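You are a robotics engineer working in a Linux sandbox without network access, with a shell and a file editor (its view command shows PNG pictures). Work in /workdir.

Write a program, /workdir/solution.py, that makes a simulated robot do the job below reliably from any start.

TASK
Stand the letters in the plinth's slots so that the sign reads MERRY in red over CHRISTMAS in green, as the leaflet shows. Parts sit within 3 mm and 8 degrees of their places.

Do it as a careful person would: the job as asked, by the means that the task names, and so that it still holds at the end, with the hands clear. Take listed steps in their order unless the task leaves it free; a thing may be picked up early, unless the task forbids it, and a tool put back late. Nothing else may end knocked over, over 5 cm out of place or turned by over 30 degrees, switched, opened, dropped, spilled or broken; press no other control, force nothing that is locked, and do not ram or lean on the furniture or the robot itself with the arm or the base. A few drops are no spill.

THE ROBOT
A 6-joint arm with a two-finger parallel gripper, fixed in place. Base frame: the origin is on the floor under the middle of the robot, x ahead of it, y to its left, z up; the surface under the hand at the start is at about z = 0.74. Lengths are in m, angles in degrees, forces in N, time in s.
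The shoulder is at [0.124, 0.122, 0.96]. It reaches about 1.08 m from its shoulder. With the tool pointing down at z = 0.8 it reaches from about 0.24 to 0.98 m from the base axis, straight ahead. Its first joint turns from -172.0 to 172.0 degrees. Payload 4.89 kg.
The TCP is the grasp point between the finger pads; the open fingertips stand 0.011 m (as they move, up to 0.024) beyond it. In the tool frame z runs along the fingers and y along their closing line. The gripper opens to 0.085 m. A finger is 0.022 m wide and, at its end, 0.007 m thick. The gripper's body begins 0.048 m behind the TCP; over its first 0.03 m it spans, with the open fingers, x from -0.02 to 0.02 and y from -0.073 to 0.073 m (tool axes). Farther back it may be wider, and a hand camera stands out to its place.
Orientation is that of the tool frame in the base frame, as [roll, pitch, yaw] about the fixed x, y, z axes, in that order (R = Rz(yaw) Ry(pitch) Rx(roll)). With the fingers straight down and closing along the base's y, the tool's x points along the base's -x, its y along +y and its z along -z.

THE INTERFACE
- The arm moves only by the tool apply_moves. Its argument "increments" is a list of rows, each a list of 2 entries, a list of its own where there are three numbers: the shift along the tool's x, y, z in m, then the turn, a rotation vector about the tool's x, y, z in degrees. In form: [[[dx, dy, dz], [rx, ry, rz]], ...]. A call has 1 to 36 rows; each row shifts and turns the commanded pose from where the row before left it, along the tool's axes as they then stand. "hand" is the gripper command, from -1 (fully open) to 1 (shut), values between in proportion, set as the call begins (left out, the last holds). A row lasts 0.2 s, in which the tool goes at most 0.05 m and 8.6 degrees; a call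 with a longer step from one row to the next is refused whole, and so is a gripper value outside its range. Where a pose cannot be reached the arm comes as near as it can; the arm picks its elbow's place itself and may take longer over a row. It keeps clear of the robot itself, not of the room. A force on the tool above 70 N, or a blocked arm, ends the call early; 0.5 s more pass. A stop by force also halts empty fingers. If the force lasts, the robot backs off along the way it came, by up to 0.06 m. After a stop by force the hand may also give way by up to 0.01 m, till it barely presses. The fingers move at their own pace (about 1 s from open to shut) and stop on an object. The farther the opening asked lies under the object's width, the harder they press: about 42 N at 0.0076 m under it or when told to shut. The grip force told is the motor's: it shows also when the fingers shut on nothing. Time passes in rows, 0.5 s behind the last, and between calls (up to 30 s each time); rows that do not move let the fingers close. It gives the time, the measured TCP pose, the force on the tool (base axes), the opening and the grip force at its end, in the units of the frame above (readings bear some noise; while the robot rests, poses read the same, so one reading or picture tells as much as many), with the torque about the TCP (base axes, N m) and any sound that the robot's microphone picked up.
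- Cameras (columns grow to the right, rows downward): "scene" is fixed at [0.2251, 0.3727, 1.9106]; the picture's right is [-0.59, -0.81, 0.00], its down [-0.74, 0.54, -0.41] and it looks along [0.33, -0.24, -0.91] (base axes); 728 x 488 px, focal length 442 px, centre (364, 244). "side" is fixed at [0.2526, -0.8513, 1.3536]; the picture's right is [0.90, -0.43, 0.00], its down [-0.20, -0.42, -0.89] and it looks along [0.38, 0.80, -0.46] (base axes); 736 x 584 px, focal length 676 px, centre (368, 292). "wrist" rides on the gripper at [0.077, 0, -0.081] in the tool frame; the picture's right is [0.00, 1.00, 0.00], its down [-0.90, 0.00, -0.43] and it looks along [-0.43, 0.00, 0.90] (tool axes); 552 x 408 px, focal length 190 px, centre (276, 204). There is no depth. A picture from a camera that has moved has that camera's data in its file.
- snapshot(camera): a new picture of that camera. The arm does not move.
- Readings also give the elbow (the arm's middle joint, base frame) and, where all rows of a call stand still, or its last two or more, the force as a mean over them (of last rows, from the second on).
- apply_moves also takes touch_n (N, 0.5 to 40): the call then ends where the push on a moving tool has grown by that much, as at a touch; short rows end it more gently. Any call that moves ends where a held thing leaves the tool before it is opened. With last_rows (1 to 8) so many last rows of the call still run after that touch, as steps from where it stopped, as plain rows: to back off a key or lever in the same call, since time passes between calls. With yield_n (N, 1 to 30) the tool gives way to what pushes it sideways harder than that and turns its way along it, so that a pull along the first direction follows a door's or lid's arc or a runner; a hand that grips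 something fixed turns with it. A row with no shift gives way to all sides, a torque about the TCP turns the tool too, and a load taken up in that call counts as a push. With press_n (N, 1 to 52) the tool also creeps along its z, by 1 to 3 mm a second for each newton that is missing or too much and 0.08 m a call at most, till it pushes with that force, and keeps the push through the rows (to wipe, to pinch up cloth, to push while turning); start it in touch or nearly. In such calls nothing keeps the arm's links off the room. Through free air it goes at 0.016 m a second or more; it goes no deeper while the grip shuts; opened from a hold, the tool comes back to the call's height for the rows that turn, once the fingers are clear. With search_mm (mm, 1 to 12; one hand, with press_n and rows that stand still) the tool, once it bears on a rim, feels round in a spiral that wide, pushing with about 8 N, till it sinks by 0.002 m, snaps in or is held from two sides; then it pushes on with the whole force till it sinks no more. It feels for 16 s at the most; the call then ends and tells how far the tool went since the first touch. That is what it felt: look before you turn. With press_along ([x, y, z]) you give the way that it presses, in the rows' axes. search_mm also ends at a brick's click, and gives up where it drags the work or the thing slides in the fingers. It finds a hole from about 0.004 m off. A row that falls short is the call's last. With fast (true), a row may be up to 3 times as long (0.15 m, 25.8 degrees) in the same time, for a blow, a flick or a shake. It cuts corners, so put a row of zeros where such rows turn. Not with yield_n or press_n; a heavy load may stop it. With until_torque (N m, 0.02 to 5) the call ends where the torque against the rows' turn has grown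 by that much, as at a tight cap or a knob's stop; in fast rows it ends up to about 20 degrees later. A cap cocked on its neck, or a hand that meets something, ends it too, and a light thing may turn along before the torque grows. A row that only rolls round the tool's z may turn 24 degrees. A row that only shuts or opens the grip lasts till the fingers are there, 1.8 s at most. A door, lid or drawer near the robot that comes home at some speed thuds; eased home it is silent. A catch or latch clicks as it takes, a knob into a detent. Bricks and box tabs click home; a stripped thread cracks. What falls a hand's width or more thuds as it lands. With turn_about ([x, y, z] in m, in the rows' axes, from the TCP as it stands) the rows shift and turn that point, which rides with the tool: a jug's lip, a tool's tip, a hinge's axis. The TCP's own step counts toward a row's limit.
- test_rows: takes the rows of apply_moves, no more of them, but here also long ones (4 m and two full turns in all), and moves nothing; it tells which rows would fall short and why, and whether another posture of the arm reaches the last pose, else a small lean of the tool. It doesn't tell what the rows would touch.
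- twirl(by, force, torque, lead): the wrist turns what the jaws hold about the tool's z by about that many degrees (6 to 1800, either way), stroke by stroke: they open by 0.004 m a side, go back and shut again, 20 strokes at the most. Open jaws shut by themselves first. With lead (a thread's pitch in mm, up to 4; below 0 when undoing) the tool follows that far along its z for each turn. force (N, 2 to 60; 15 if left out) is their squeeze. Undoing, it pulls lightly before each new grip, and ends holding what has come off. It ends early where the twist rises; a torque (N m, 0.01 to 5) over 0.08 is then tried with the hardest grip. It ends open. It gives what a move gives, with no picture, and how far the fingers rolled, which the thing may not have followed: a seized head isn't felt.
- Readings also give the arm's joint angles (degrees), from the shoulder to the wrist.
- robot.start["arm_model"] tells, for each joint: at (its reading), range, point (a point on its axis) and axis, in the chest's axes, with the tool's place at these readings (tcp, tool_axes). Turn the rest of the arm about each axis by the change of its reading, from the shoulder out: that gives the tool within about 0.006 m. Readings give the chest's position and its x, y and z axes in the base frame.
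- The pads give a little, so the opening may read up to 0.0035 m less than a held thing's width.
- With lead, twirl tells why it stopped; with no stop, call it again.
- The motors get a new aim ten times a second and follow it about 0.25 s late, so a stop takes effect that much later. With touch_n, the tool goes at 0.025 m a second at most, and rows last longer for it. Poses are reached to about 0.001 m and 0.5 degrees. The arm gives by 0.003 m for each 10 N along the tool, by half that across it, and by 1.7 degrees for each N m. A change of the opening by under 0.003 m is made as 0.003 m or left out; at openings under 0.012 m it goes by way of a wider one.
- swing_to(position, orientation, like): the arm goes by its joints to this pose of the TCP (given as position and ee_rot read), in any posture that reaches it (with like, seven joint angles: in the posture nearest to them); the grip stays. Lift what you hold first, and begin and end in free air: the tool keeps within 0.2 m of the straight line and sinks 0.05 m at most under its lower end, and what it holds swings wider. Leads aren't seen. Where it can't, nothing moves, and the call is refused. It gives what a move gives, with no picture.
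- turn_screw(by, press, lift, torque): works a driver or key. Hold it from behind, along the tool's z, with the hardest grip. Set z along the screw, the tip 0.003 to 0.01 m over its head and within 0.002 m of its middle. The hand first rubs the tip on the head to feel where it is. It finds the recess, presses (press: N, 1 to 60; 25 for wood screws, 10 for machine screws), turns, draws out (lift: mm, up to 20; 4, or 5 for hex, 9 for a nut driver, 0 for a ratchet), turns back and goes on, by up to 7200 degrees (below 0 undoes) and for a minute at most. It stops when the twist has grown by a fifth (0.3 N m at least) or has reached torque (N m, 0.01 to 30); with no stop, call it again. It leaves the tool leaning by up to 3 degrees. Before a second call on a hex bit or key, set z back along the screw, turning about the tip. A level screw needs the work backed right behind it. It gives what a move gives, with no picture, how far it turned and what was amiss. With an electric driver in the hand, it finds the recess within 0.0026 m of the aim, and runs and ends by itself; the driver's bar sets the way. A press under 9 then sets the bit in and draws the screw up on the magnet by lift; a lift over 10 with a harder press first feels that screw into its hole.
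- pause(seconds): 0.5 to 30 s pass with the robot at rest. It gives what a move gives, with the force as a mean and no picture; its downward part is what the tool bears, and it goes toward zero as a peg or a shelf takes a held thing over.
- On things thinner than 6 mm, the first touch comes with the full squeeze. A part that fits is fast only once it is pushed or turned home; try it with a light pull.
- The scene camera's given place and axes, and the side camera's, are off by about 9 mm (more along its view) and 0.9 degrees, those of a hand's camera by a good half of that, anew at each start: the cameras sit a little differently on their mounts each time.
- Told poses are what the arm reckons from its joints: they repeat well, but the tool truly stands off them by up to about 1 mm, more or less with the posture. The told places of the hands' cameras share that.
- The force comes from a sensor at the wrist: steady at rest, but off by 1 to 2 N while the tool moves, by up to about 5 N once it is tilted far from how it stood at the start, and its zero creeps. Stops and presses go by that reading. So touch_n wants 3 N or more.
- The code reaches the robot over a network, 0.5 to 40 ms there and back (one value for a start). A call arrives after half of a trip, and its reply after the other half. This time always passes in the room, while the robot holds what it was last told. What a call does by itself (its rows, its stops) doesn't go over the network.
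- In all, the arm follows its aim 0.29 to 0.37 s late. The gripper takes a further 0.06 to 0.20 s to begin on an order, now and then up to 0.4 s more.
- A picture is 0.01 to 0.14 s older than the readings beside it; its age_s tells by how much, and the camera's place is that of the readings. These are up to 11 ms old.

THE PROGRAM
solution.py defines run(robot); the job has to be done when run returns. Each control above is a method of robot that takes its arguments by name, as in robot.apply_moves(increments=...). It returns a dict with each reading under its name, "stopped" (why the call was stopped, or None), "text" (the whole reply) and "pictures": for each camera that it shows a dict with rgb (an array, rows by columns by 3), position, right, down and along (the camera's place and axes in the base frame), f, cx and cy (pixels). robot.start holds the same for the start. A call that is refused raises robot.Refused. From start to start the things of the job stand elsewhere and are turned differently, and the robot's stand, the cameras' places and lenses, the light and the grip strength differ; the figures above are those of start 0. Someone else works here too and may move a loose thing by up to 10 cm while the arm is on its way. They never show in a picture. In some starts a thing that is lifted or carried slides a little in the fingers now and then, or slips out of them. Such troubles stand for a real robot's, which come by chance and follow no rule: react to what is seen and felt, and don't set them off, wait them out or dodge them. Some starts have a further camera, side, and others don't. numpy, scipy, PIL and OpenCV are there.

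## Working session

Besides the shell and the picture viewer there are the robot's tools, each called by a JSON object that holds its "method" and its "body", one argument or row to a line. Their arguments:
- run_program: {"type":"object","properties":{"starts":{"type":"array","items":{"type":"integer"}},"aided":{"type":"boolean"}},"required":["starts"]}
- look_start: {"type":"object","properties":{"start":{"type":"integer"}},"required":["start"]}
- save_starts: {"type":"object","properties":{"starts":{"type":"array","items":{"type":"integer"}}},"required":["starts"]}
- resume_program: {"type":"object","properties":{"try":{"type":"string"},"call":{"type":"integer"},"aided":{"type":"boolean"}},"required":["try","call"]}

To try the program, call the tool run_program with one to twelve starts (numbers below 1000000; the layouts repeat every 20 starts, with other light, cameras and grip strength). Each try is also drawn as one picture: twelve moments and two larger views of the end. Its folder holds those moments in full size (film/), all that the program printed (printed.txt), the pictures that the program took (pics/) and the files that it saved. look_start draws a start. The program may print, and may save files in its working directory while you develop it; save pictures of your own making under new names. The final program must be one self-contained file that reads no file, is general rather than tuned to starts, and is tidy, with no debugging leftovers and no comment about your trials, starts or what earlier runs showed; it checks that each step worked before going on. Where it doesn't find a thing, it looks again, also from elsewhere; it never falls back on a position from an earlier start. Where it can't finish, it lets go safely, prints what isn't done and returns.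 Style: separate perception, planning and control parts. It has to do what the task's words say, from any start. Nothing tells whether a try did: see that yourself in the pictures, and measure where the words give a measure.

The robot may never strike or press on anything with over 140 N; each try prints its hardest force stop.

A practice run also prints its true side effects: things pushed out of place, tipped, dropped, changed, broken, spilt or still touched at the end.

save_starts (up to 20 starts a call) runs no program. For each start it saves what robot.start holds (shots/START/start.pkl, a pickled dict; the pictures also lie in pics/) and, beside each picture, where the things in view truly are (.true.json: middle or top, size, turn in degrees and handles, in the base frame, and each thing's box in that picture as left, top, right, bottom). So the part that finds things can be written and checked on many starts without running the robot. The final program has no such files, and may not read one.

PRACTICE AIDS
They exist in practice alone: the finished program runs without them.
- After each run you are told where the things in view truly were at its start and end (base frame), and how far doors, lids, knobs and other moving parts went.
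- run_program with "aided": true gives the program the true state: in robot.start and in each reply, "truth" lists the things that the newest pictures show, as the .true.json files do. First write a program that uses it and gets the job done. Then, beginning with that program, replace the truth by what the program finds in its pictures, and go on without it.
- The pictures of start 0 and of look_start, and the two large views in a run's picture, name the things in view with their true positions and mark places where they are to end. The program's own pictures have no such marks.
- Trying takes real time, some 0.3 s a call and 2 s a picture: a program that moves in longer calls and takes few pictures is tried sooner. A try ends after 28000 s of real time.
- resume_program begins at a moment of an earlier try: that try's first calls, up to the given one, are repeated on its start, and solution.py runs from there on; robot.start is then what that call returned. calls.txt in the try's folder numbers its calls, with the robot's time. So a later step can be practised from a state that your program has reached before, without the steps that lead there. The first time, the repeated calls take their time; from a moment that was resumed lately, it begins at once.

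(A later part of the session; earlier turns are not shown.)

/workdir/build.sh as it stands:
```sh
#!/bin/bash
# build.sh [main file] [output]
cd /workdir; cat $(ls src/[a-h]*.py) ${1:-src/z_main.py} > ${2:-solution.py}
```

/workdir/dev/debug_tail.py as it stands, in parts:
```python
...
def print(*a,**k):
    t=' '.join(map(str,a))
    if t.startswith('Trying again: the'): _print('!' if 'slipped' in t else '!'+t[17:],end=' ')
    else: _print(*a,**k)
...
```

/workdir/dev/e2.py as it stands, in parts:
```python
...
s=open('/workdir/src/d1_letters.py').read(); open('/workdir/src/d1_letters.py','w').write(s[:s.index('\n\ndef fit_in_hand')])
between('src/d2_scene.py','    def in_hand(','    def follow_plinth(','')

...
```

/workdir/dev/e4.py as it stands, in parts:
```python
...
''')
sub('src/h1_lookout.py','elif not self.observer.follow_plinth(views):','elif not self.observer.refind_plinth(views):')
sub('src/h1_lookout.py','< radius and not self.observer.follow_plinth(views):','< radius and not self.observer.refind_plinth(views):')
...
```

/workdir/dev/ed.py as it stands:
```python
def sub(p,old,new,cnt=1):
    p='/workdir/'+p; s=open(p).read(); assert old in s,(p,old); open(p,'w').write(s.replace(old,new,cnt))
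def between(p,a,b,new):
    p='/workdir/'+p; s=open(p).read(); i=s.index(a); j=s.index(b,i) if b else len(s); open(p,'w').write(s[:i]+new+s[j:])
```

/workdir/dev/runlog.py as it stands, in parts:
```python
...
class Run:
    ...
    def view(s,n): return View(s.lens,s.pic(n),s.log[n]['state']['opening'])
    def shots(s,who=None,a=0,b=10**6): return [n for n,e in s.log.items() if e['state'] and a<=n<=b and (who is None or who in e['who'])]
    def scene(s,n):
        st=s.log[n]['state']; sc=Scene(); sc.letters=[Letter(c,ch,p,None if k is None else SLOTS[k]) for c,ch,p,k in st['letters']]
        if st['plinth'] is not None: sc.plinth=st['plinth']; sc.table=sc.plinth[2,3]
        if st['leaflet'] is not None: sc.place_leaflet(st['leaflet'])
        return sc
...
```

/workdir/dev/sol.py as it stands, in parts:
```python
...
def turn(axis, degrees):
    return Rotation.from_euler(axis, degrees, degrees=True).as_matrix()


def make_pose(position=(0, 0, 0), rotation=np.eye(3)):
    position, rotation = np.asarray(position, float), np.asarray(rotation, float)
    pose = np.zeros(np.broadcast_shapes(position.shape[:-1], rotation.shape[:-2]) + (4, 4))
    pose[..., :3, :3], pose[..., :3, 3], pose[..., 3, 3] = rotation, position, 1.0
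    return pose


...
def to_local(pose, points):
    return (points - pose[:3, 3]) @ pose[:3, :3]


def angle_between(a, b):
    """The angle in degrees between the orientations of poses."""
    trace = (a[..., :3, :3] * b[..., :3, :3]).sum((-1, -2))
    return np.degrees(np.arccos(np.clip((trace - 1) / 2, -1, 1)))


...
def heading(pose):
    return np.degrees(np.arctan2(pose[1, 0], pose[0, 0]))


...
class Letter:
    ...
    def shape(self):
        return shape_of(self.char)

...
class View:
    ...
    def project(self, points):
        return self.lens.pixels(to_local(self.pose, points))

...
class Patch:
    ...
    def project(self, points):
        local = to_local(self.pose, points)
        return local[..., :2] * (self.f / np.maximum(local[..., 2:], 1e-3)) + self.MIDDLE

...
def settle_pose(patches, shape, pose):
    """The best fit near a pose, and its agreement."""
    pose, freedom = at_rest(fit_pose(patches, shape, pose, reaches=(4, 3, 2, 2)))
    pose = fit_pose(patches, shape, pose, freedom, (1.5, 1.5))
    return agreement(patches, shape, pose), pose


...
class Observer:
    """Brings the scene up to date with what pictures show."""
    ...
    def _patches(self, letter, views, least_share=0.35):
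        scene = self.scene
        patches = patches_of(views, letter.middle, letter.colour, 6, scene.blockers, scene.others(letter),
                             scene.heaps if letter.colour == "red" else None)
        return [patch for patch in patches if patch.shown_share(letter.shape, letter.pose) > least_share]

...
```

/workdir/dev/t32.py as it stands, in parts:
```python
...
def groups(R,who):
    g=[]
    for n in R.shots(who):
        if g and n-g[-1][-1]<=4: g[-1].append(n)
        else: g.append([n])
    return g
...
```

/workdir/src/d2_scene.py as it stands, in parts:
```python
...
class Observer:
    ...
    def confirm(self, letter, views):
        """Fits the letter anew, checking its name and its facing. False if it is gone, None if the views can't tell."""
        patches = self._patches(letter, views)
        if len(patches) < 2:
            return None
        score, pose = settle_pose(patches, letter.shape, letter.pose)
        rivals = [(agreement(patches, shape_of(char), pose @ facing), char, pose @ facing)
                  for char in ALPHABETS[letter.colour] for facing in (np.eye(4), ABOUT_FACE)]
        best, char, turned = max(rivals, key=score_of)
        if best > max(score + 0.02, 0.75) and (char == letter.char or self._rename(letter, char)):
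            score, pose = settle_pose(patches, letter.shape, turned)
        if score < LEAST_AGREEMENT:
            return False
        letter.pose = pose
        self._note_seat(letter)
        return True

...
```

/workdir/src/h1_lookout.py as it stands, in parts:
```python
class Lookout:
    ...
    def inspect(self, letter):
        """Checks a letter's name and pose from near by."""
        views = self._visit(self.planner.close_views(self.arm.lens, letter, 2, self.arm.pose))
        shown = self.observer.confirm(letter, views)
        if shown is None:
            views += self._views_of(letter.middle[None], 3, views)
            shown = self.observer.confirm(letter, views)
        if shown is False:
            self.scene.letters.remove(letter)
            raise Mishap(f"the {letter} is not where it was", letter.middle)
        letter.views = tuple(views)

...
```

```bash
cd /workdir; cat src/e_plan.py; cat dev/x2.py dev/mkresume.py; cat dev/t34.py
```

```text
# ======================================================================================
# Planning: reach, clearance, routes and viewpoints
# ======================================================================================


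class Kinematics:
    """Closed-form inverse kinematics of the elbow-up posture, sized from the arm model."""

    JOINTS = [0, 1, 3, 4, 5, 6]

    def __init__(self, start):
        model = start["arm_model"]
        point = np.array(model["point"])[self.JOINTS] + start["chest position"]
        axis = np.array(model["axis"])[self.JOINTS]
        tcp = np.array(model["tcp"]) + start["chest position"]

        def apart(a, b, along):
            return np.linalg.norm(np.cross(a - b, along))

        self.base = np.array([point[0, 0], point[0, 1], point[1, 2]])
        self.upper = apart(point[2], point[1], axis[1])
        self.fore = apart(point[3], point[2], axis[1])
        self.hand = abs((tcp - point[4]) @ axis[5])
        centre = tcp - self.hand * axis[5]
        self.offset = (centre - self.base) @ axis[1]
        self.wrist = apart(centre, point[3], axis[1])
        self.limits = np.array(model["range"])[self.JOINTS]
        self.limits[2] = [10.0, 159.0]
        self.limits[4] = [25.0, 155.0]

    def solve(self, poses):
        """Joint angles in degrees for poses of shape (..., 4, 4); NaN where out of reach."""
        x, z = poses[..., :3, 0], poses[..., :3, 2]
        centre = poses[..., :3, 3] - self.hand * z - self.base
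        with np.errstate(invalid="ignore"):
            q1 = np.arctan2(centre[..., 1], centre[..., 0]) - np.arcsin(
                self.offset / np.hypot(centre[..., 0], centre[..., 1]))
            out = np.stack([np.cos(q1), np.sin(q1), 0 * q1], -1)
            q5 = np.arccos(dot(z, np.cross(UP, out)))
            pitch = np.arctan2(-dot(z, out), -z[..., 2])
            link = np.cos(pitch)[..., None] * out - np.sin(pitch)[..., None] * UP
            q6 = np.arctan2(-dot(x, np.cross(z, link)), -dot(x, link))
            joint = centre - self.wrist * link
            r, h = dot(joint, out), joint[..., 2]
            q3 = np.arccos((r * r + h * h - self.upper ** 2 - self.fore ** 2) / (2 * self.upper * self.fore))
        q2 = np.arctan2(r, h) - np.arctan2(self.fore * np.sin(q3), self.upper + self.fore * np.cos(q3))
        return np.degrees(np.stack([q1, q2, q3, q2 + q3 - pitch, q5, q6], -1))

    def slack(self, poses):
        """The degrees of room to the nearest joint limit at each pose; below zero where out of reach."""
        q = self.solve(poses)
        return np.nan_to_num(np.minimum(q - self.limits[:, 0], self.limits[:, 1] - q).min(-1), nan=-90.0)

    def reaches(self, poses, slack=3.0):
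        return self.slack(poses) > slack

    def wrist_balls(self, poses):
        """The middles of balls of radius WRIST_RADIUS that cover the wrist and the forearm's end."""
        q = np.radians(np.nan_to_num(self.solve(poses)))[..., None, :]
        out = np.cos(q[..., 0]) * [1, 0, 0] + np.sin(q[..., 0]) * [0, 1, 0]
        side = np.cross(UP, out)
        bend, pitch = q[..., 1] + q[..., 2], q[..., 1] + q[..., 2] - q[..., 3]
        link = np.cos(pitch) * out - np.sin(pitch) * UP
        forearm = np.sin(bend) * out + np.cos(bend) * UP
        z = poses[..., :3, 2]
        centre = poses[..., :3, 3] - self.hand * z
        joint = centre - self.wrist * link
        end = joint - (self.offset - 0.007) * side
        return np.stack([centre, centre - 0.02 * z, (centre + joint) / 2, joint, joint - 0.02 * link,
                         (joint + end) / 2, end, end - 0.07 * forearm, end - 0.14 * forearm], -2)


WRIST_RADIUS = 0.052
ROUTE_HEIGHTS = np.array([0.13, 0.17, 0.21, 0.25])


class Planner:
    """Finds poses and routes that are in reach and clear of what the scene holds."""

    def __init__(self, kinematics, scene):
        self.kinematics, self.scene = kinematics, scene

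    def clearance(self, poses, opening, held=None, things=None, limit=0.036):
        """How far the hand, and the points that it holds (tool frame), stay from the things, up to the limit.

        The things are those of the scene and the table, unless others are given.
        """
        hand = hand_at(opening)
        centres, radii = hand.centres, hand.radii
        if held is not None:
            centres, radii = np.vstack([centres, held]), np.r_[radii, np.zeros(len(held))]
        wrist = self.kinematics.wrist_balls(poses)
        points = np.concatenate([to_world(poses, centres), wrist], -2)
        radii = np.r_[radii, np.full(wrist.shape[-2], WRIST_RADIUS)]
        gaps = gaps_to(self.scene.things if things is None else things, points, radii, limit)
        if things is None:
            gaps = np.minimum(gaps, points[..., 2] - radii - self.scene.table)
        return gaps.min(-1)

    def line(self, start, goal, step=0.012, step_angle=4.0):
        """Poses along a straight line, turning the way that the wrist allows; None if out of reach."""
        def split(pose):
            z = pose[:3, 2]
            lean = unit(np.cross(-UP, z)) * np.arccos(np.clip(-z[2], -1, 1))
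            return lean, heading(Rotation.from_rotvec(-lean).as_matrix() @ pose[:3, :3] @ TOOL_DOWN)

        (lean0, yaw0), (lean1, yaw1) = split(start), split(goal)
        short = (yaw1 - yaw0 + 180) % 360 - 180
        for yaw in (short, short - np.copysign(360, short)):
            turning = abs(yaw) + np.degrees(np.linalg.norm(lean1 - lean0))
            count = int(np.ceil(max(distance_between(start, goal) / step, turning / step_angle, 1)))
            t = np.linspace(0, 1, count + 1)[:, None]
            rotations = Rotation.from_rotvec(lean0 + t * (lean1 - lean0)).as_matrix() @ turn("z", yaw0 + t * yaw)
            poses = make_pose(start[:3, 3] + t * (goal[:3, 3] - start[:3, 3]), rotations @ TOOL_DOWN)
            slack = np.where(t[:, 0] < 0.5, 0.0, 1.5)
            if (self.kinematics.reaches(poses, slack).all()
                    and np.abs(np.diff(self.kinematics.solve(poses), axis=0)).max() < 40):
                return poses
        return None

    def _raised(self, pose, height, upright):
        """A pose above this one, drawn in toward the robot as far as reach demands."""
        rotation = turn("z", heading(pose[:3, :3] @ TOOL_DOWN)) @ TOOL_DOWN if upright else pose[:3, :3]
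        inward = unit((self.kinematics.base - pose[:3, 3]) * [1, 1, 0])
        place = pose[:3, 3] + max(height - pose[2, 3], 0) * UP
        options = make_pose(place + steps(0, 0.3, 0.02)[:, None] * inward, rotation)
        return options[self.kinematics.reaches(options, 6.0).argmax()]

    def _detours(self, start, goal):
        yield []
        heights = self.scene.table + ROUTE_HEIGHTS
        for upright, height in itertools.product((False, True), heights):
            up, over = self._raised(start, height, upright), self._raised(goal, height, upright)
            yield from ([up], [over], [up, over])
        front = self.scene.front_lane
        for upright, height in itertools.product((False, True), heights[1:]):
            up, over = self._raised(start, height, upright), self._raised(goal, height, upright)
            up_front, over_front = (shifted(p, (min(front - p[0, 3], 0), 0, 0)) for p in (up, over))
            yield from ([up, up_front, over_front, over], [up_front, over_front])

    def _roundabout_ways(self, start, goal):
        random = np.random.default_rng(0)
        for _ in range(150):
            ends = [self._raised(p, self.scene.table + random.choice(ROUTE_HEIGHTS), random.random() < 0.3)
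                    for p in (start, goal)]
            yield [shifted(p, random.normal(0, 0.05, 3) * [1, 1, 0.5]) @ make_pose(rotation=turn("z", random.normal(0, 40)))
                   for p in ends]

    def route(self, start, goal, opening, held=None):
        """Waypoints from start to goal, or None. Only near its ends may a route pass closer than its margin."""
        ends = self.clearance(np.stack([start, goal]), opening, held)
        # The ways to try, each with its margin and with how fast the gap has to widen to that from the ends.
        # What is held gets more room if there is any, as it may slide down in the fingers.
        choices = (([[]] if distance_between(start, goal) < 0.07 else [], 0.012, 0.0),
                   ([] if held is None else self._detours(start, goal), 0.035, 0.25),
                   (self._detours(start, goal), 0.018, 0.15),
                   (itertools.chain(self._detours(start, goal), self._roundabout_ways(start, goal)), 0.012, 0.03))
        for ways, margin, widening in choices:
            for via in ways:
                stops = [start, *via, goal]
                legs = [self.line(a, b) for a, b in zip(stops, stops[1:])]
                if any(leg is None for leg in legs):
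                    continue
                poses = np.concatenate(legs)
                needed = [gap - 2 * MM + widening * distance_between(poses, end) for gap, end in zip(ends, (start, goal))]
                needed = np.minimum(np.minimum(*needed), margin)
                if all((self.clearance(poses[k::4], opening, held) >= needed[k::4]).all()
                       for k in range(min(4, len(poses)))):
                    return stops[1:]
        return None

    def usable(self, poses, opening, margin):
        """Those of the poses that are well in reach and clear of things."""
        poses = poses[self.kinematics.reaches(poses, 8.0)]
        free = [self.clearance(poses[i:i + 300], opening) >= margin for i in range(0, len(poses), 300)]
        return poses[np.concatenate(free)] if free else poses

    def sight(self, lens, poses, targets, opening, border, blocked=True):
        """For each tool pose and target: whether the camera shows it, and the vector from it to the camera."""
        cameras = poses @ lens.mount
        local = to_world(inverse(cameras), targets)
        room = cv2.distanceTransform(np.pad(lens.past_hand(opening), 1), cv2.DIST_L2, 3)[1:-1, 1:-1]
        seen = (local[..., 2] > 0.03) & (sample(room, lens.pixels(local)) * local[..., 2] / lens.f > border)
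        for camera, row in zip(cameras, seen) if blocked else ():
            for box in self.scene.blockers:
                row &= ~box.hides(camera[:3, 3], targets)
        return seen, cameras[:, None, :3, 3] - targets

    def survey(self, lens, targets, count, start, known=()):
        """Up to count tool poses that show the targets from above and from all sides, in a short tour."""
        low, high = targets.min(0) - 0.16, targets.max(0) + 0.16
        pitch = np.clip(np.sqrt(np.prod((high - low)[:2]) / 130), 0.04, 0.1)
        places = grid(steps(max(low[0], 0.36), high[0], pitch), steps(low[1], high[1], pitch), [self.scene.table + 0.21])
        rotations = np.array([turn("z", yaw) @ TOOL_DOWN @ turn("y", tilt)
                              for yaw in range(-135, 181, 45) for tilt in (-25, 0, 20)])
        poses = self.usable(make_pose(places[:, None], rotations).reshape(-1, 4, 4), 0.0, 0.025)
        poses = np.concatenate([np.reshape(known, (-1, 4, 4)), poses])
        seen, rays = self.sight(lens, poses, targets, 0.0, 0.02)
        distance = np.linalg.norm(rays, axis=-1)
        steep = rays[..., 2] / distance
        sector = np.where(steep > 0.93, 6, (np.arctan2(rays[..., 1], rays[..., 0]) / np.pi * 3 % 6).astype(int) % 6)
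        worth = seen * (steep > 0.45) * np.minimum(1, 0.27 / distance) ** 2
        covered, index, chosen = np.zeros((len(targets), 7)), np.arange(len(targets)), []
        for k in range(min(len(known) + count, len(poses))):
            need = 1 / (0.5 + covered.sum(1))
            best = k if k < len(known) else (np.maximum(worth - covered[index, sector], 0) @ need).argmax()
            covered[index, sector[best]] = np.maximum(covered[index, sector[best]], worth[best])
            if best >= len(known) and best not in chosen:
                chosen.append(best)
        return self.tour(poses[chosen], start)

    def close_views(self, lens, letter, count, start):
        """Up to count tool poses that show the letter's faces from near by and from different sides."""
        places = letter.middle * [1, 1, 0] + grid(*[np.arange(-0.2, 0.21, 0.04)] * 2,
                                                  self.scene.table + np.array([0.125, 0.16, 0.2]))
        rotations = np.array([turn("z", yaw) @ TOOL_DOWN @ turn("y", tilt)
                              for yaw in range(-150, 181, 30) for tilt in (-45, -25, 0, 25)])
        poses = make_pose(places[:, None], rotations).reshape(-1, 4, 4)
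        poses = poses[self.kinematics.reaches(poses, 8.0)]
        seen, rays = self.sight(lens, poses, letter.corners, 0.0, 0.012, blocked=False)
        poses, rays = poses[seen.all(1)], rays[seen.all(1)].mean(1)
        distance, rays = np.linalg.norm(rays, axis=1), unit(rays)
        worth = (0.25 + np.abs(rays @ letter.pose[:3, 1]) ** 2) * np.minimum(0.17 / distance, 1) ** 1.5 * (rays[:, 2] > 0.4)
        things = [thing for thing in self.scene.things if thing is not letter]
        chosen = [start]
        for _ in range(count):
            order = np.argsort(-worth / (1 + self.effort(chosen[-1], poses) / 60))
            for part in np.array_split(order, len(order) // 60 + 1):
                lines = letter.middle + rays[part, None] * steps(0.025, 0.15, 0.01)[:, None]
                good = (self.clearance(poses[part], 0.0) > 0.02) & (gaps_to(things, lines, 0.0, 0.02).min(1) > 0.012)
                if good.any():
                    best = part[good.argmax()]
                    chosen.append(poses[best])
                    worth *= 1 - 0.9 * ramp(rays @ rays[best], 0.5, 0.95)
                    break
        return chosen[1:]

    def effort(self, start, poses):
        """Roughly the rows that it takes to get to each pose."""
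        roll = np.abs(self.kinematics.solve(poses)[..., 5] - self.kinematics.solve(start)[..., 5])
        return np.maximum(distance_between(poses, start) / 0.045, np.nan_to_num(roll, nan=180.0) / 8)

    def tour(self, poses, start):
        left, order = list(poses), [start]
        while left:
            order.append(left.pop(self.effort(order[-1], np.array(left)).argmin()))
        return order[1:]


def experiment(p,job,st):
    slot=[s for s in job.scene.empty_slots if s.colour[0]+s.char==WHO][0]
    job._fill(slot); print(slot in job.scene.empty_slots)
    for e in LOG:
        if '_slide' in e['who'] and '_approach' not in e['who']: print(e['n'],np.round(e['rep']['position'],4).tolist(),e['rep']['ft_force'],(e['rep']['stopped'] or '')[:40])
"""mkresume.py RUN PIC_CALL body.py -> solution.py; body defines experiment(robot, job)"""
from runlog import *
import base64,zlib
name,n,body=sys.argv[1],int(sys.argv[2]),sys.argv[3]
R=Run(name); st=R.log[n]['state']; p=R.pic(0); p['rgb']=p['rgb'][::1,::1]*0+100
start={k:v for k,v in R.start.items() if k!='truth'}; start['pictures']={'wrist':p}
extra=[e.get('clutter') for m,e in R.log.items() if m<=n and e.get('clutter')]
blob=base64.b64encode(zlib.compress(pickle.dumps((start,st,extra[-1] if extra else None)))).decode()
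open('/workdir/solution.py','w').write(open('/workdir/dev/sol.py').read()+'STRESS=0;MAXDROPS=0\n'+open('/workdir/dev/debug_tail.py').read()+f'''
import base64,zlib
np.set_printoptions(precision=2,suppress=True,linewidth=200)
def _run(p):
    start,st,extra=pickle.loads(zlib.decompress(base64.b64decode("{blob}")))
    now=p.start; p.start=start; job=Job(p); arm,sc=job.arm,job.scene
    arm.reply=now; arm.aim=arm.pose; arm.lens.error=st['error']; arm.lens.table_tint=st['tint']; arm.lens.calibrated=True
    sc.letters=[Letter(c,ch,q,None if k is None else SLOTS[k]) for c,ch,q,k in st['letters']]; sc.place_plinth(st['plinth']); sc.place_leaflet(st['leaflet'])
    if extra:
        corners,height,bare,sc.heaps=extra; c=sc.clutter=Clutter(corners[0],corners[1],sc.table); c.height,c.bare=height,bare
        c._fields=[c._spread(c.height>below+1e-4) for below in np.r_[0,c.LEVELS[:-1]]]
    experiment(p,job,st)
'''+open(body).read())
from runlog import *
np.set_printoptions(precision=2,suppress=True,linewidth=200)
def full_scene(R,n):
    sc=R.scene(n); extra=[e.get('clutter') for m,e in R.log.items() if m<=n and e.get('clutter')][-1]
    corners,height,bare,sc.heaps=extra; c=sc.clutter=Clutter(corners[0],corners[1],sc.table); c.height,c.bare=height,bare
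    c._fields=[c._spread(c.height>below+1e-4) for below in np.r_[0,c.LEVELS[:-1]]]; return sc
if __name__=='__main__':
  for name in ('026_start91','026_start85','026_start83','026_start97','026_start93'):
    R=Run(name); n=[n for n in R.shots('_approach') if not any(c+ch=='greenI' and k is not None for c,ch,p,k in R.log[n]['state']['letters'])][-1]
    if name=='026_start91': n=406
    sc=full_scene(R,n); P=Planner(Kinematics(R.start),sc); L=[l for l in sc.letters if str(l)=='green I'][0]
    vs=P.close_views(R.lens,L,5,R.tool(n-2)); out=[]
    for v in vs:
        r=(v@R.lens.mount)[:3,3]-L.middle; out.append(f'az{np.degrees(np.arctan2(r[1],r[0])):.0f} el{np.degrees(np.arcsin(unit(r)[2])):.0f} d{np.linalg.norm(r):.2f}')
    print(name,L.middle,round(heading(L.pose)),out)
```

```bash
cd /workdir/dev; cat > e.py <<'EOF'
from ed import *
sub('src/d2_scene.py','''        score, pose = settle_pose(patches, letter.shape, letter.pose)
        rivals =''','''        score, pose = settle_pose(patches, letter.shape, letter.pose)
        if letter.is_slender and letter.slot is None:
            spun = [settle_pose(patches, letter.shape, pose @ make_pose(rotation=turn("z", spin))) for spin in (45, 90, 135)]
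            score, pose = max([(score, pose), *(fit for fit in spun if fit[0] > score + 0.01)], key=score_of)
        rivals =''')
sub('src/h1_lookout.py','''letter, 2, self.arm.pose))''','''letter, 4 if letter.is_slender else 2, self.arm.pose))''')
EOF
python e.py; grep -n "class Letter" -A60 ../src/b_parts.py; cat t33.py
```

```text
197:class Letter:
198-    colour: str
199-    char: str
200-    pose: np.ndarray
201-    slot: Slot = None  # that it is home in
202-    views: tuple = ()  # that show it in this pose
203-    staged: bool = False  # whether it has been put on a free spot
204-
205-    def __str__(self):
206-        return f"{self.colour} {self.char}"
207-
208-    @property
209-    def shape(self):
210-        return shape_of(self.char)
211-
212-    @property
213-    def middle(self):
214-        return to_world(self.pose, LETTER_MIDDLE)
215-
216-    @property
217-    def corners(self):
218-        return to_world(self.pose, grid((-BAR_HALF, BAR_HALF), (-THICKNESS / 2, THICKNESS / 2), (0, LETTER_HEIGHT)))
219-
220-    @property
221-    def tilt(self):
222-        return np.degrees(np.arccos(np.clip(self.pose[2, 2], -1, 1)))
223-
224-    def distance(self, points):
225-        return self.shape.distance(to_local(self.pose, points))
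226-
227-    def is_near(self, pose, shift, angle):
228-        return (np.linalg.norm(to_world(pose, LETTER_MIDDLE) - self.middle) < shift
229-                and angle_between(pose, self.pose) < angle)
230-
231-
232-class Hand:
233-    """The gripper at one opening, as balls in the tool frame."""
234-
235-    PAD_HALF = 11 * MM
236-    PAD_LENGTH = 37.5 * MM
237-    PAD_THICKNESS = 7 * MM
238-    MAX_OPENING = 85 * MM
239-
240-    def __init__(self, opening):
241-        h = opening / MM / 2
242-        swing = np.arcsin((h - 5.6) / 57.5)
243-        knuckle = -78.1 + 57.5 * np.cos(swing)
244-        tip = knuckle + 44.9
245-        crank = np.radians(33.5) - swing
246-        crank = (30.6 + 31.7 * np.cos(crank), -84 + 31.7 * np.sin(crank))
247-        outer = (h + 25, tip - 48.4)
248-        # Bars from one point (y, z) to another, with their radius and half their extent along x, in mm.
249-        bars = [((h + 3.5, tip - 3.5), (h + 3.5, tip - 35), 3.5, 11), ((h + 1, tip - 1), (h + 6, tip - 1), 1, 11),
250-                ((h + 10, tip - 9.5), (h + 10, tip - 38), 3.5, 8), ((h + 7.6, knuckle), outer, 6.5, 14),
251-                ((13.2, -78), (h + 7.6, knuckle), 6.5, 19.5), (outer, crank, 6.5, 16.5), ((30.6, -84), crank, 8, 8),
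252-                ((0, -62), (27, -80), 14, 15)]
253-        balls = [(0, 0, z, 40) for z in (-125, -160, -200)] + [(81, 0, -98, 22), (55, 0, -115, 14), (-41, 0, -100, 25)]
254-        self.prisms = []
255-        for (a, b, radius, half), side in itertools.product(bars, (-1, 1)):
256-            pitch = max(1.7 * radius, 5.0)
257-            line = np.linspace(a, b, int(np.ceil(np.linalg.norm(np.subtract(a, b)) / pitch)) + 1)
from runlog import *
np.set_printoptions(precision=3,suppress=True,linewidth=200)
R=Run('026_start91'); last=None
for n in R.shots():
    for c,ch,p,k in R.log[n]['state']['letters']:
        if c+ch=='greenI' and (last is None or np.abs(p-last).max()>1e-4) and n<480: print(n,R.log[n]['who'][1:4],p[:3,3],round(heading(p)),round(np.degrees(np.arccos(min(p[2,2],1))))); last=p
ims=[]
for shots in (R.shots('inspect',400,409),R.shots('inspect',436,444),R.shots('inspect',462,473)):
    sc=R.scene(shots[-1]); L=[l for l in sc.letters if str(l)=='green I'][0]; vs=[R.view(n) for n in shots]; O=Observer(sc); ps=O._patches(L,vs)
    print(shots,len(ps),[(y,round(agreement(ps,L.shape,make_pose(L.pose[:3,3],turn('z',y))),2)) for y in range(-180,0,15)])
    for v in vs:
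        c=v.project(L.middle).round().astype(int); im=cv2.getRectSubPix(v.rgb,(130,130),tuple(map(float,c))); ims.append(cv2.resize(im[...,::-1],None,fx=2,fy=2))
cv2.imwrite('/workdir/viz/mont.png',np.hstack(ims))
```

```bash
cd /workdir/dev; cat > e.py <<'EOF'
from ed import *
sub('src/b_parts.py','''    def distance(self, points):
        return self.shape.distance(to_local(self.pose, points))
''','''    @property
    def is_slender(self):
        """Whether its paint looks much the same from all round, so that its heading is hard to tell."""
        return self.char == "I"

    def distance(self, points):
        return self.shape.distance(to_local(self.pose, points))
''')
EOF
python e.py; cd ..; ./build.sh src/z_main.py dev/sol.py; cd dev; export OMP_NUM_THREADS=1 OPENBLAS_NUM_THREADS=1
cat > t35.py <<'EOF'
from runlog import *
import glob,os,copy
np.set_printoptions(precision=3,suppress=True,linewidth=200)
# all inspections of the I in logged runs: old vs new confirm
for d in sorted(glob.glob('/workdir/runs/02[056]_start*')):
    name=os.path.basename(d)
    try: R=Run(name)
    except Exception as e: continue
    sh=R.shots('inspect'); groups=[]
    for n in sh:
        if groups and n-groups[-1][-1]<=4: groups[-1].append(n)
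        else: groups.append([n])
    for g in groups:
        sc=R.scene(g[-1]); Ls=[l for l in sc.letters if str(l)=='green I' and l.slot is None]
        if not Ls: continue
        L=Ls[0]; vs=[R.view(n) for n in g]
        if max(np.linalg.norm(v.eye-L.middle) for v in vs)>0.25 or min(np.abs(v.project(L.middle)-[276,204]).max() for v in vs)>200: continue
        O=Observer(sc); ps=O._patches(L,vs)
        if len(ps)<2: continue
        s0,p0=settle_pose(ps,L.shape,L.pose)
        sp=[settle_pose(ps,L.shape,p0@make_pose(rotation=turn('z',a))) for a in (45,90,135)]
        print(name,g,'tilt',round(L.tilt),'h',round(heading(L.pose)),'->',round(s0,3),round(heading(p0)),[(round(s,3),round(angle_between(p,p0))) for s,p in sp])
EOF
ls ../runs | tail -40; timeout 550 python t35.py
```

```text
018_start45
019_start40
019_start42
019_start44
020_start46
020_start49
020_start52
020_start56
020_start57
020_start59
021_start56
022_start56
023_start66
023_start67
023_start68
023_start69
023_start70
023_start71
023_start72
023_start73
023_start74
023_start75
024_start60
024_start61
024_start62
024_start63
024_start64
024_start65
024_start76
024_start77
024_start78
024_start79
026_start80
026_start83
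026_start85
026_start91
026_start93
026_start96
026_start97
026_start98
020_start46 [651, 653] tilt 0 h 49 -> 0.955 48 [(np.float64(0.822), 73), (np.float64(0.808), 78), (np.float64(0.867), 141)]
020_start46 [687, 689] tilt 0 h -29 -> 0.914 -29 [(np.float64(0.681), 35), (np.float64(0.647), 90), (np.float64(0.626), 146)]
020_start49 [780, 782] tilt 0 h 6 -> 0.945 7 [(np.float64(0.937), 3), (np.float64(0.751), 92), (np.float64(0.804), 158)]
020_start49 [870, 872] tilt 0 h 10 -> 0.912 8 [(np.float64(0.595), 34), (np.float64(0.635), 89), (np.float64(0.614), 150)]
020_start52 [533, 535] tilt 90 h 90 -> 0.895 90 [(np.float64(0.607), 29), (np.float64(0.578), 97), (np.float64(0.43), 121)]
020_start52 [554, 556] tilt 90 h 90 -> 0.933 90 [(np.float64(0.792), 45), (np.float64(0.761), 97), (np.float64(0.811), 114)]
020_start52 [571, 573] tilt 90 h 90 -> 0.956 90 [(np.float64(0.894), 70), (np.float64(0.84), 87), (np.float64(0.921), 137)]
020_start52 [588, 590] tilt 0 h 0 -> 0.881 0 [(np.float64(0.673), 24), (np.float64(0.599), 100), (np.float64(0.579), 146)]
020_start52 [624, 626] tilt 90 h 93 -> 0.971 93 [(np.float64(0.665), 41), (np.float64(0.701), 88), (np.float64(0.667), 146)]
020_start52 [641, 643] tilt 90 h 0 -> 0.946 0 [(np.float64(0.711), 69), (np.float64(0.726), 91), (np.float64(0.816), 161)]
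020_start52 [658, 660] tilt 0 h 0 -> 0.884 0 [(np.float64(0.675), 24), (np.float64(0.598), 99), (np.float64(0.595), 149)]
020_start52 [696, 698] tilt 0 h -172 -> 0.902 -171 [(np.float64(0.567), 32), (np.float64(0.573), 94), (np.float64(0.607), 152)]
020_start52 [732, 735] tilt 0 h -167 -> 0.903 -167 [(np.float64(0.613), 27), (np.float64(0.59), 84), (np.float64(0.679), 159)]
020_start52 [770, 772] tilt 90 h -45 -> 0.95 -45 [(np.float64(0.845), 75), (np.float64(0.835), 82), (np.float64(0.922), 142)]
020_start52 [787, 789] tilt 0 h -30 -> 0.886 -31 [(np.float64(0.61), 33), (np.float64(0.63), 89), (np.float64(0.631), 154)]
020_start56 [196, 198] tilt 0 h 115 -> 0.915 116 [(np.float64(0.724), 34), (np.float64(0.659), 62), (np.float64(0.701), 144)]
020_start56 [922, 924] tilt 0 h 113 -> 0.93 115 [(np.float64(0.451), 38), (np.float64(0.706), 88), (np.float64(0.903), 173)]
020_start57 [736, 738] tilt 0 h 35 -> 0.907 35 [(np.float64(0.736), 40), (np.float64(0.714), 87), (np.float64(0.706), 114)]
020_start59 [156, 158] tilt 0 h -90 -> 0.961 -90 [(np.float64(0.832), 83), (np.float64(0.818), 86), (np.float64(0.884), 159)]
020_start59 [567, 569] tilt 0 h -90 -> 0.958 -92 [(np.float64(0.973), 35), (np.float64(0.915), 95), (np.float64(0.976), 147)]
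020_start59 [724, 726] tilt 0 h -90 -> 0.926 -90 [(np.float64(0.736), 28), (np.float64(0.65), 91), (np.float64(0.614), 140)]
026_start80 [493, 496] tilt 0 h -120 -> 0.939 -119 [(np.float64(0.814), 22), (np.float64(0.739), 96), (np.float64(0.722), 103)]
026_start83 [342, 344] tilt 0 h 5 -> 0.873 4 [(np.float64(0.734), 65), (np.float64(0.733), 105), (np.float64(0.867), 175)]
026_start83 [472, 474] tilt 0 h 5 -> 0.864 5 [(np.float64(0.625), 24), (np.float64(0.58), 92), (np.float64(0.566), 151)]
026_start85 [94, 96] tilt 0 h -83 -> 0.94 -80 [(np.float64(0.957), 27), (np.float64(0.947), 89), (np.float64(0.928), 147)]
026_start85 [448, 450] tilt 0 h -83 -> 0.93 -87 [(np.float64(0.678), 34), (np.float64(0.637), 88), (np.float64(0.609), 140)]
026_start85 [487, 489] tilt 0 h -90 -> 0.933 -89 [(np.float64(0.631), 38), (np.float64(0.661), 90), (np.float64(0.653), 144)]
026_start91 [116, 118] tilt 0 h 144 -> 0.919 141 [(np.float64(0.879), 43), (np.float64(0.776), 84), (np.float64(0.964), 131)]
026_start91 [387, 389] tilt 0 h 144 -> 0.95 123 [(np.float64(0.951), 57), (np.float64(0.837), 81), (np.float64(0.955), 139)]
026_start91 [406, 408] tilt 0 h 144 -> 0.624 143 [(np.float64(0.937), 54), (np.float64(0.929), 89), (np.float64(0.954), 130)]
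026_start91 [441, 443] tilt 0 h 148 -> 0.772 149 [(np.float64(0.926), 44), (np.float64(0.967), 99), (np.float64(0.914), 119)]
026_start91 [470, 472] tilt 0 h -100 -> 0.95 -97 [(np.float64(0.622), 36), (np.float64(0.626), 92), (np.float64(0.665), 148)]
026_start93 [95, 97] tilt 0 h 12 -> 0.937 12 [(np.float64(0.943), 63), (np.float64(0.88), 92), (np.float64(0.937), 129)]
026_start93 [420, 422] tilt 0 h 12 -> 0.962 11 [(np.float64(0.865), 41), (np.float64(0.779), 80), (np.float64(0.694), 133)]
026_start93 [520, 522] tilt 0 h 12 -> 0.883 12 [(np.float64(0.599), 36), (np.float64(0.622), 86), (np.float64(0.731), 167)]
026_start96 [272, 274] tilt 0 h -64 -> 0.939 -66 [(np.float64(0.825), 70), (np.float64(0.839), 72), (np.float64(0.809), 137)]
026_start96 [350, 352] tilt 0 h -64 -> 0.913 -65 [(np.float64(0.692), 79), (np.float64(0.672), 89), (np.float64(0.862), 171)]
026_start97 [374, 376] tilt 0 h 37 -> 0.912 36 [(np.float64(0.736), 25), (np.float64(0.638), 93), (np.float64(0.684), 163)]
026_start98 [316, 318] tilt 0 h -101 -> 0.932 -100 [(np.float64(0.778), 67), (np.float64(0.775), 68), (np.float64(0.789), 140)]
026_start98 [387, 389] tilt 0 h -101 -> 0.937 -101 [(np.float64(0.753), 22), (np.float64(0.679), 86), (np.float64(0.913), 176)]
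```

```bash
cd /workdir; sed -i 's/if fit\[0\] > score + 0.01)/if fit[0] > score + 0.03)/' src/d2_scene.py; ./build.sh src/z_main.py dev/sol.py; cat dbg.sh; ./dbg.sh 0 0; awk 'length>125' dev/sol.py; cat dev/runlog.py
```

```text
#!/bin/bash
# dbg.sh [drop probability] [most drops]
cd /workdir; ./build.sh src/z_main.py dev/sol.py; (cat dev/sol.py; echo "STRESS=${1:-0}; MAXDROPS=${2:-8}"; cat dev/debug_tail.py) > solution.py; python3 -c "import ast;ast.parse(open('/workdir/solution.py').read())"; python3 -m pyflakes dev/sol.py 2>/dev/null
from common import *
import sys,time,os
import sol as S
from sol import *
class Run:
    def __init__(s,name):
        s.dir=sorted(glob.glob(f'/workdir/runs/{name}*'))[-1] if not os.path.isdir(f'/workdir/runs/{name}') else f'/workdir/runs/{name}'
        d=pickle.load(open(s.dir+'/log.pkl','rb')); s.log={e['n']:e for e in d['log']}; s.start=d['start']
        files=sorted(int(os.path.basename(f).split('_')[0]) for f in glob.glob(s.dir+'/pics/*_wrist.json')); shots=[n for n,e in s.log.items() if e['name']=='snapshot']
        s.file=dict(zip([0]+shots,files)); assert len(files)==len(shots)+1,(len(files),len(shots))
        s.lens=Lens(s.pic(0),make_pose(s.start['position'],turn('xyz',s.start['ee_rot'])))
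        last=[e for e in d['log'] if e['state']][-1]['state']; s.lens.error=last['error']; s.lens.table_tint=last['tint']; s.lens.calibrated=True
    def pic(s,n):
        n=s.file[n]
        p=json.load(open(f'{s.dir}/pics/{n:03d}_wrist.json')); p['rgb']=np.ascontiguousarray(cv2.imread(f'{s.dir}/pics/{n:03d}_wrist.png')[...,::-1]); return p
    def view(s,n): return View(s.lens,s.pic(n),s.log[n]['state']['opening'])
    def shots(s,who=None,a=0,b=10**6): return [n for n,e in s.log.items() if e['state'] and a<=n<=b and (who is None or who in e['who'])]
    def scene(s,n):
        st=s.log[n]['state']; sc=Scene(); sc.letters=[Letter(c,ch,p,None if k is None else SLOTS[k]) for c,ch,p,k in st['letters']]
        if st['plinth'] is not None: sc.plinth=st['plinth']; sc.table=sc.plinth[2,3]
        if st['leaflet'] is not None: sc.place_leaflet(st['leaflet'])
        return sc
    def truth(s,n,name=None):
        t=s.log[n]['rep'].get('truth') or []
        t=t['things'] if isinstance(t,dict) else t
        return [x for x in t if name is None or name in x['name']]
    def tool(s,n):
        while 'position' not in s.log[n]['rep']: n-=1
        r=s.log[n]['rep']; return make_pose(r['position'],turn('xyz',r['ee_rot']))
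    def show(s,a,b):
        for n in range(a,b+1):
            e=s.log[n]; r=e['rep']; w='<'.join(x for x in e['who'][:5] if x not in('_call','g','w','look'))
            if e['name']=='snapshot': print(n,'pic',w)
            else: print(n,w,len(e['kw'].get('increments',[])),np.round(r['position'],4),np.round(r['ee_rot']),'F',np.round(r['ft_force'],1),'M',np.round(r['moment'],3),r['gripper_width'],(r['stopped'] or '')[:60])
```

{"method": "run_program", "body": {
  "starts": [91,85,79],
  "aided": true
}}

```text
start 91: the program ran to its end; ended at 769 s after 370 calls; force stops 0; side effects: none; picture: runs/027_start91/film.png
truly, at the start (base frame, m): red letter m middle [0.85, 0.359, 0.776], turned 38.0 degrees; red letter e middle [0.858, -0.295, 0.776], turned 94.0 degrees; red letter r middle [0.502, -0.224, 0.776], turned -166.0 degrees; red letter r middle [0.584, -0.406, 0.782], turned -90.0 degrees; red letter y middle [0.805, -0.449, 0.776], turned 96.0 degrees; green letter c middle [0.345, 0.19, 0.776], turned 120.0 degrees; green letter h middle [0.796, 0.232, 0.776], turned -66.0 degrees; green letter r middle [0.426, -0.39, 0.758], turned 3.0 degrees; green letter i middle [0.524, -0.406, 0.782], turned -90.0 degrees; green letter s middle [0.519, 0.034, 0.776], turned -163.0 degrees; green letter t middle [0.472, 0.27, 0.776], turned 20.0 degrees; green letter m middle [0.871, 0.276, 0.776], turned -123.0 degrees; green letter a middle [0.826, -0.352, 0.776], turned -138.0 degrees; green letter s middle [0.444, -0.005, 0.776], turned -16.0 degrees; dark letter holder middle [0.614, -0.37, 0.75], turned -90.0 degrees; red letter o middle [0.704, -0.334, 0.782], turned -90.0 degrees
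truly, at the end (base frame, m): red letter m middle [0.674, 0.052, 0.844], turned 90.0 degrees; red letter e middle [0.674, 0.006, 0.844], turned -90.0 degrees; red letter r middle [0.674, -0.086, 0.844], turned -90.0 degrees; red letter r middle [0.674, -0.04, 0.844], turned -90.0 degrees; red letter y middle [0.674, -0.132, 0.844], turned -90.0 degrees; green letter c middle [0.598, 0.144, 0.788], turned -90.0 degrees; green letter h middle [0.598, 0.098, 0.788], turned 90.0 degrees; green letter r middle [0.598, 0.052, 0.788], turned -90.0 degrees; green letter i middle [0.598, 0.006, 0.788], turned 90.0 degrees; green letter s middle [0.598, -0.04, 0.788], turned -90.0 degrees; green letter t middle [0.598, -0.086, 0.788], turned 90.0 degrees; green letter m middle [0.598, -0.132, 0.788], turned -90.0 degrees; green letter a middle [0.598, -0.178, 0.788], turned -90.0 degrees; green letter s middle [0.598, -0.224, 0.788], turned -90.0 degrees; green letter n middle [0.524, 0.254, 0.782], turned -90.0 degrees; stepped sign plinth middle [0.634, -0.04, 0.781], turned -90.0 degrees
77 rM F0; 96 rE F0; 116 rR F0; 136 rR F0; 155 rY F0; 174 gC F0; 193 gH F0; 212 gR F51; 235 gI F0; 254 gS F0; 273 gT F0; 292 gM F0; 311 gA F0; 330 gS F0; The sign reads MERRY CHRISTMAS.
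calls 370 cpu 37 t 769.5

start 85: the program ran to its end; ended at 956 s after 453 calls; force stops 0; side effects: none; picture: runs/027_start85/film.png
truly, at the start (base frame, m): red letter m middle [0.518, 0.691, 0.776], turned -23.0 degrees; red letter e middle [0.48, -0.11, 0.776], turned 15.0 degrees; red letter r middle [0.531, 0.161, 0.776], turned -108.0 degrees; red letter r middle [0.952, -0.071, 0.776], turned 160.0 degrees; red letter y middle [0.853, -0.038, 0.776], turned 38.0 degrees; green letter c middle [0.824, 0.75, 0.776], turned 41.0 degrees; green letter h middle [0.49, 0.418, 0.776], turned -143.0 degrees; green letter r middle [0.78, 0.078, 0.776], turned 52.0 degrees; green letter i middle [0.577, -0.108, 0.782], turned -88.0 degrees; green letter s middle [0.548, 0.382, 0.776], turned -120.0 degrees; green letter t middle [0.488, 0.286, 0.776], turned 78.0 degrees; green letter m middle [0.781, 0.433, 0.776], turned -120.0 degrees; green letter a middle [0.896, -0.142, 0.776], turned -81.0 degrees; green letter s middle [0.883, 0.523, 0.776], turned 37.0 degrees; dark letter holder middle [0.666, -0.068, 0.75], turned -88.0 degrees; red letter o middle [0.754, -0.029, 0.782], turned -88.0 degrees
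truly, at the end (base frame, m): red letter m middle [0.724, 0.352, 0.844], turned 90.0 degrees; red letter e middle [0.724, 0.306, 0.844], turned -90.0 degrees; red letter r middle [0.724, 0.214, 0.844], turned -90.0 degrees; red letter r middle [0.724, 0.26, 0.844], turned -90.0 degrees; red letter y middle [0.724, 0.168, 0.844], turned 90.0 degrees; green letter c middle [0.649, 0.444, 0.788], turned -90.0 degrees; green letter h middle [0.648, 0.398, 0.788], turned -90.0 degrees; green letter r middle [0.648, 0.352, 0.788], turned -90.0 degrees; green letter i middle [0.648, 0.306, 0.788], turned 90.0 degrees; green letter s middle [0.648, 0.26, 0.788], turned -90.0 degrees; green letter t middle [0.648, 0.214, 0.788], turned -90.0 degrees; green letter m middle [0.648, 0.168, 0.788], turned 90.0 degrees; green letter a middle [0.648, 0.122, 0.788], turned -90.0 degrees; green letter s middle [0.648, 0.076, 0.788], turned -90.0 degrees; stepped sign plinth middle [0.684, 0.26, 0.781], turned -90.0 degrees; dark letter holder middle [0.666, -0.068, 0.75], turned -88.0 degrees
77 rM F0 d0.3,2.6,3.3; 103 rE F0; 122 rR F0; 142 rR F0; 161 rY F0; 180 gC F45 d-0.6,2.4,-6.1; 206 gH F0; 225 gR F0; 250 gI F0; 269 gS F0; 288 gT F0; 307 gM F0; 328 gA F0; ! 361 gA>t F2 d-1.1,-1.4,2.0; 378 gA F61; 397 gS>t F30; 414 gS F0; The sign reads MERRY CHRISTMAS.
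calls 453 cpu 45 t 956.3

start 79: the program ran to its end; ended at 938 s after 427 calls; force stops 0; side effects: none; picture: runs/027_start79/film.png
truly, at the start (base frame, m): red letter m middle [0.776, 0.585, 0.776], turned 56.0 degrees; red letter e middle [0.563, -0.089, 0.758], turned -169.0 degrees; red letter r middle [0.483, -0.06, 0.776], turned 39.0 degrees; red letter r middle [0.51, -0.169, 0.776], turned 94.0 degrees; red letter y middle [0.92, -0.198, 0.776], turned -53.0 degrees; green letter c middle [0.498, 0.502, 0.776], turned 153.0 degrees; green letter h middle [0.465, 0.327, 0.776], turned 157.0 degrees; green letter r middle [0.469, -0.243, 0.776], turned -153.0 degrees; green letter i middle [0.575, -0.208, 0.782], turned -91.0 degrees; green letter s middle [0.512, 0.179, 0.776], turned 176.0 degrees; green letter t middle [0.902, 0.499, 0.776], turned 145.0 degrees; green letter m middle [0.785, 0.281, 0.776], turned 47.0 degrees; green letter a middle [0.859, -0.167, 0.755], turned -28.0 degrees; green letter s middle [0.563, 0.228, 0.776], turned 91.0 degrees; green letter n middle [0.574, 0.454, 0.782], turned -90.0 degrees
truly, at the end (base frame, m): red letter m middle [0.724, 0.252, 0.844], turned 90.0 degrees; red letter e middle [0.724, 0.206, 0.844], turned -90.0 degrees; red letter r middle [0.724, 0.114, 0.844], turned -90.0 degrees; red letter r middle [0.724, 0.16, 0.844], turned -90.0 degrees; red letter y middle [0.724, 0.068, 0.844], turned 90.0 degrees; green letter c middle [0.648, 0.344, 0.788], turned -90.0 degrees; green letter h middle [0.648, 0.298, 0.788], turned -90.0 degrees; green letter r middle [0.648, 0.252, 0.788], turned -90.0 degrees; green letter i middle [0.648, 0.206, 0.788],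 turned -90.0 degrees; green letter s middle [0.648, -0.024, 0.788], turned -90.0 degrees; green letter t middle [0.648, 0.114, 0.788], turned -90.0 degrees; green letter m middle [0.648, 0.068, 0.788], turned -90.0 degrees; green letter a middle [0.648, 0.022, 0.788], turned -90.0 degrees; green letter s middle [0.648, 0.16, 0.788], turned -90.0 degrees; stepped sign plinth middle [0.684, 0.16, 0.781], turned -90.0 degrees; red letter o middle [0.756, -0.138, 0.782], turned -91.0 degrees
77 rM F0; 96 rE>t F35; 113 rE F0; 133 rR F0; 153 rR F0; 172 rY F0; 191 gC F0; 210 gH F0; 230 gR F0; 254 gI F0; 273 gS F0; 293 gT>t E40/15; 310 gT F0; 329 gM F0; 349 gA>t F1; 367 gA F46; 387 gS F0; The sign reads MERRY CHRISTMAS.
calls 427 cpu 39 t 938.4
```

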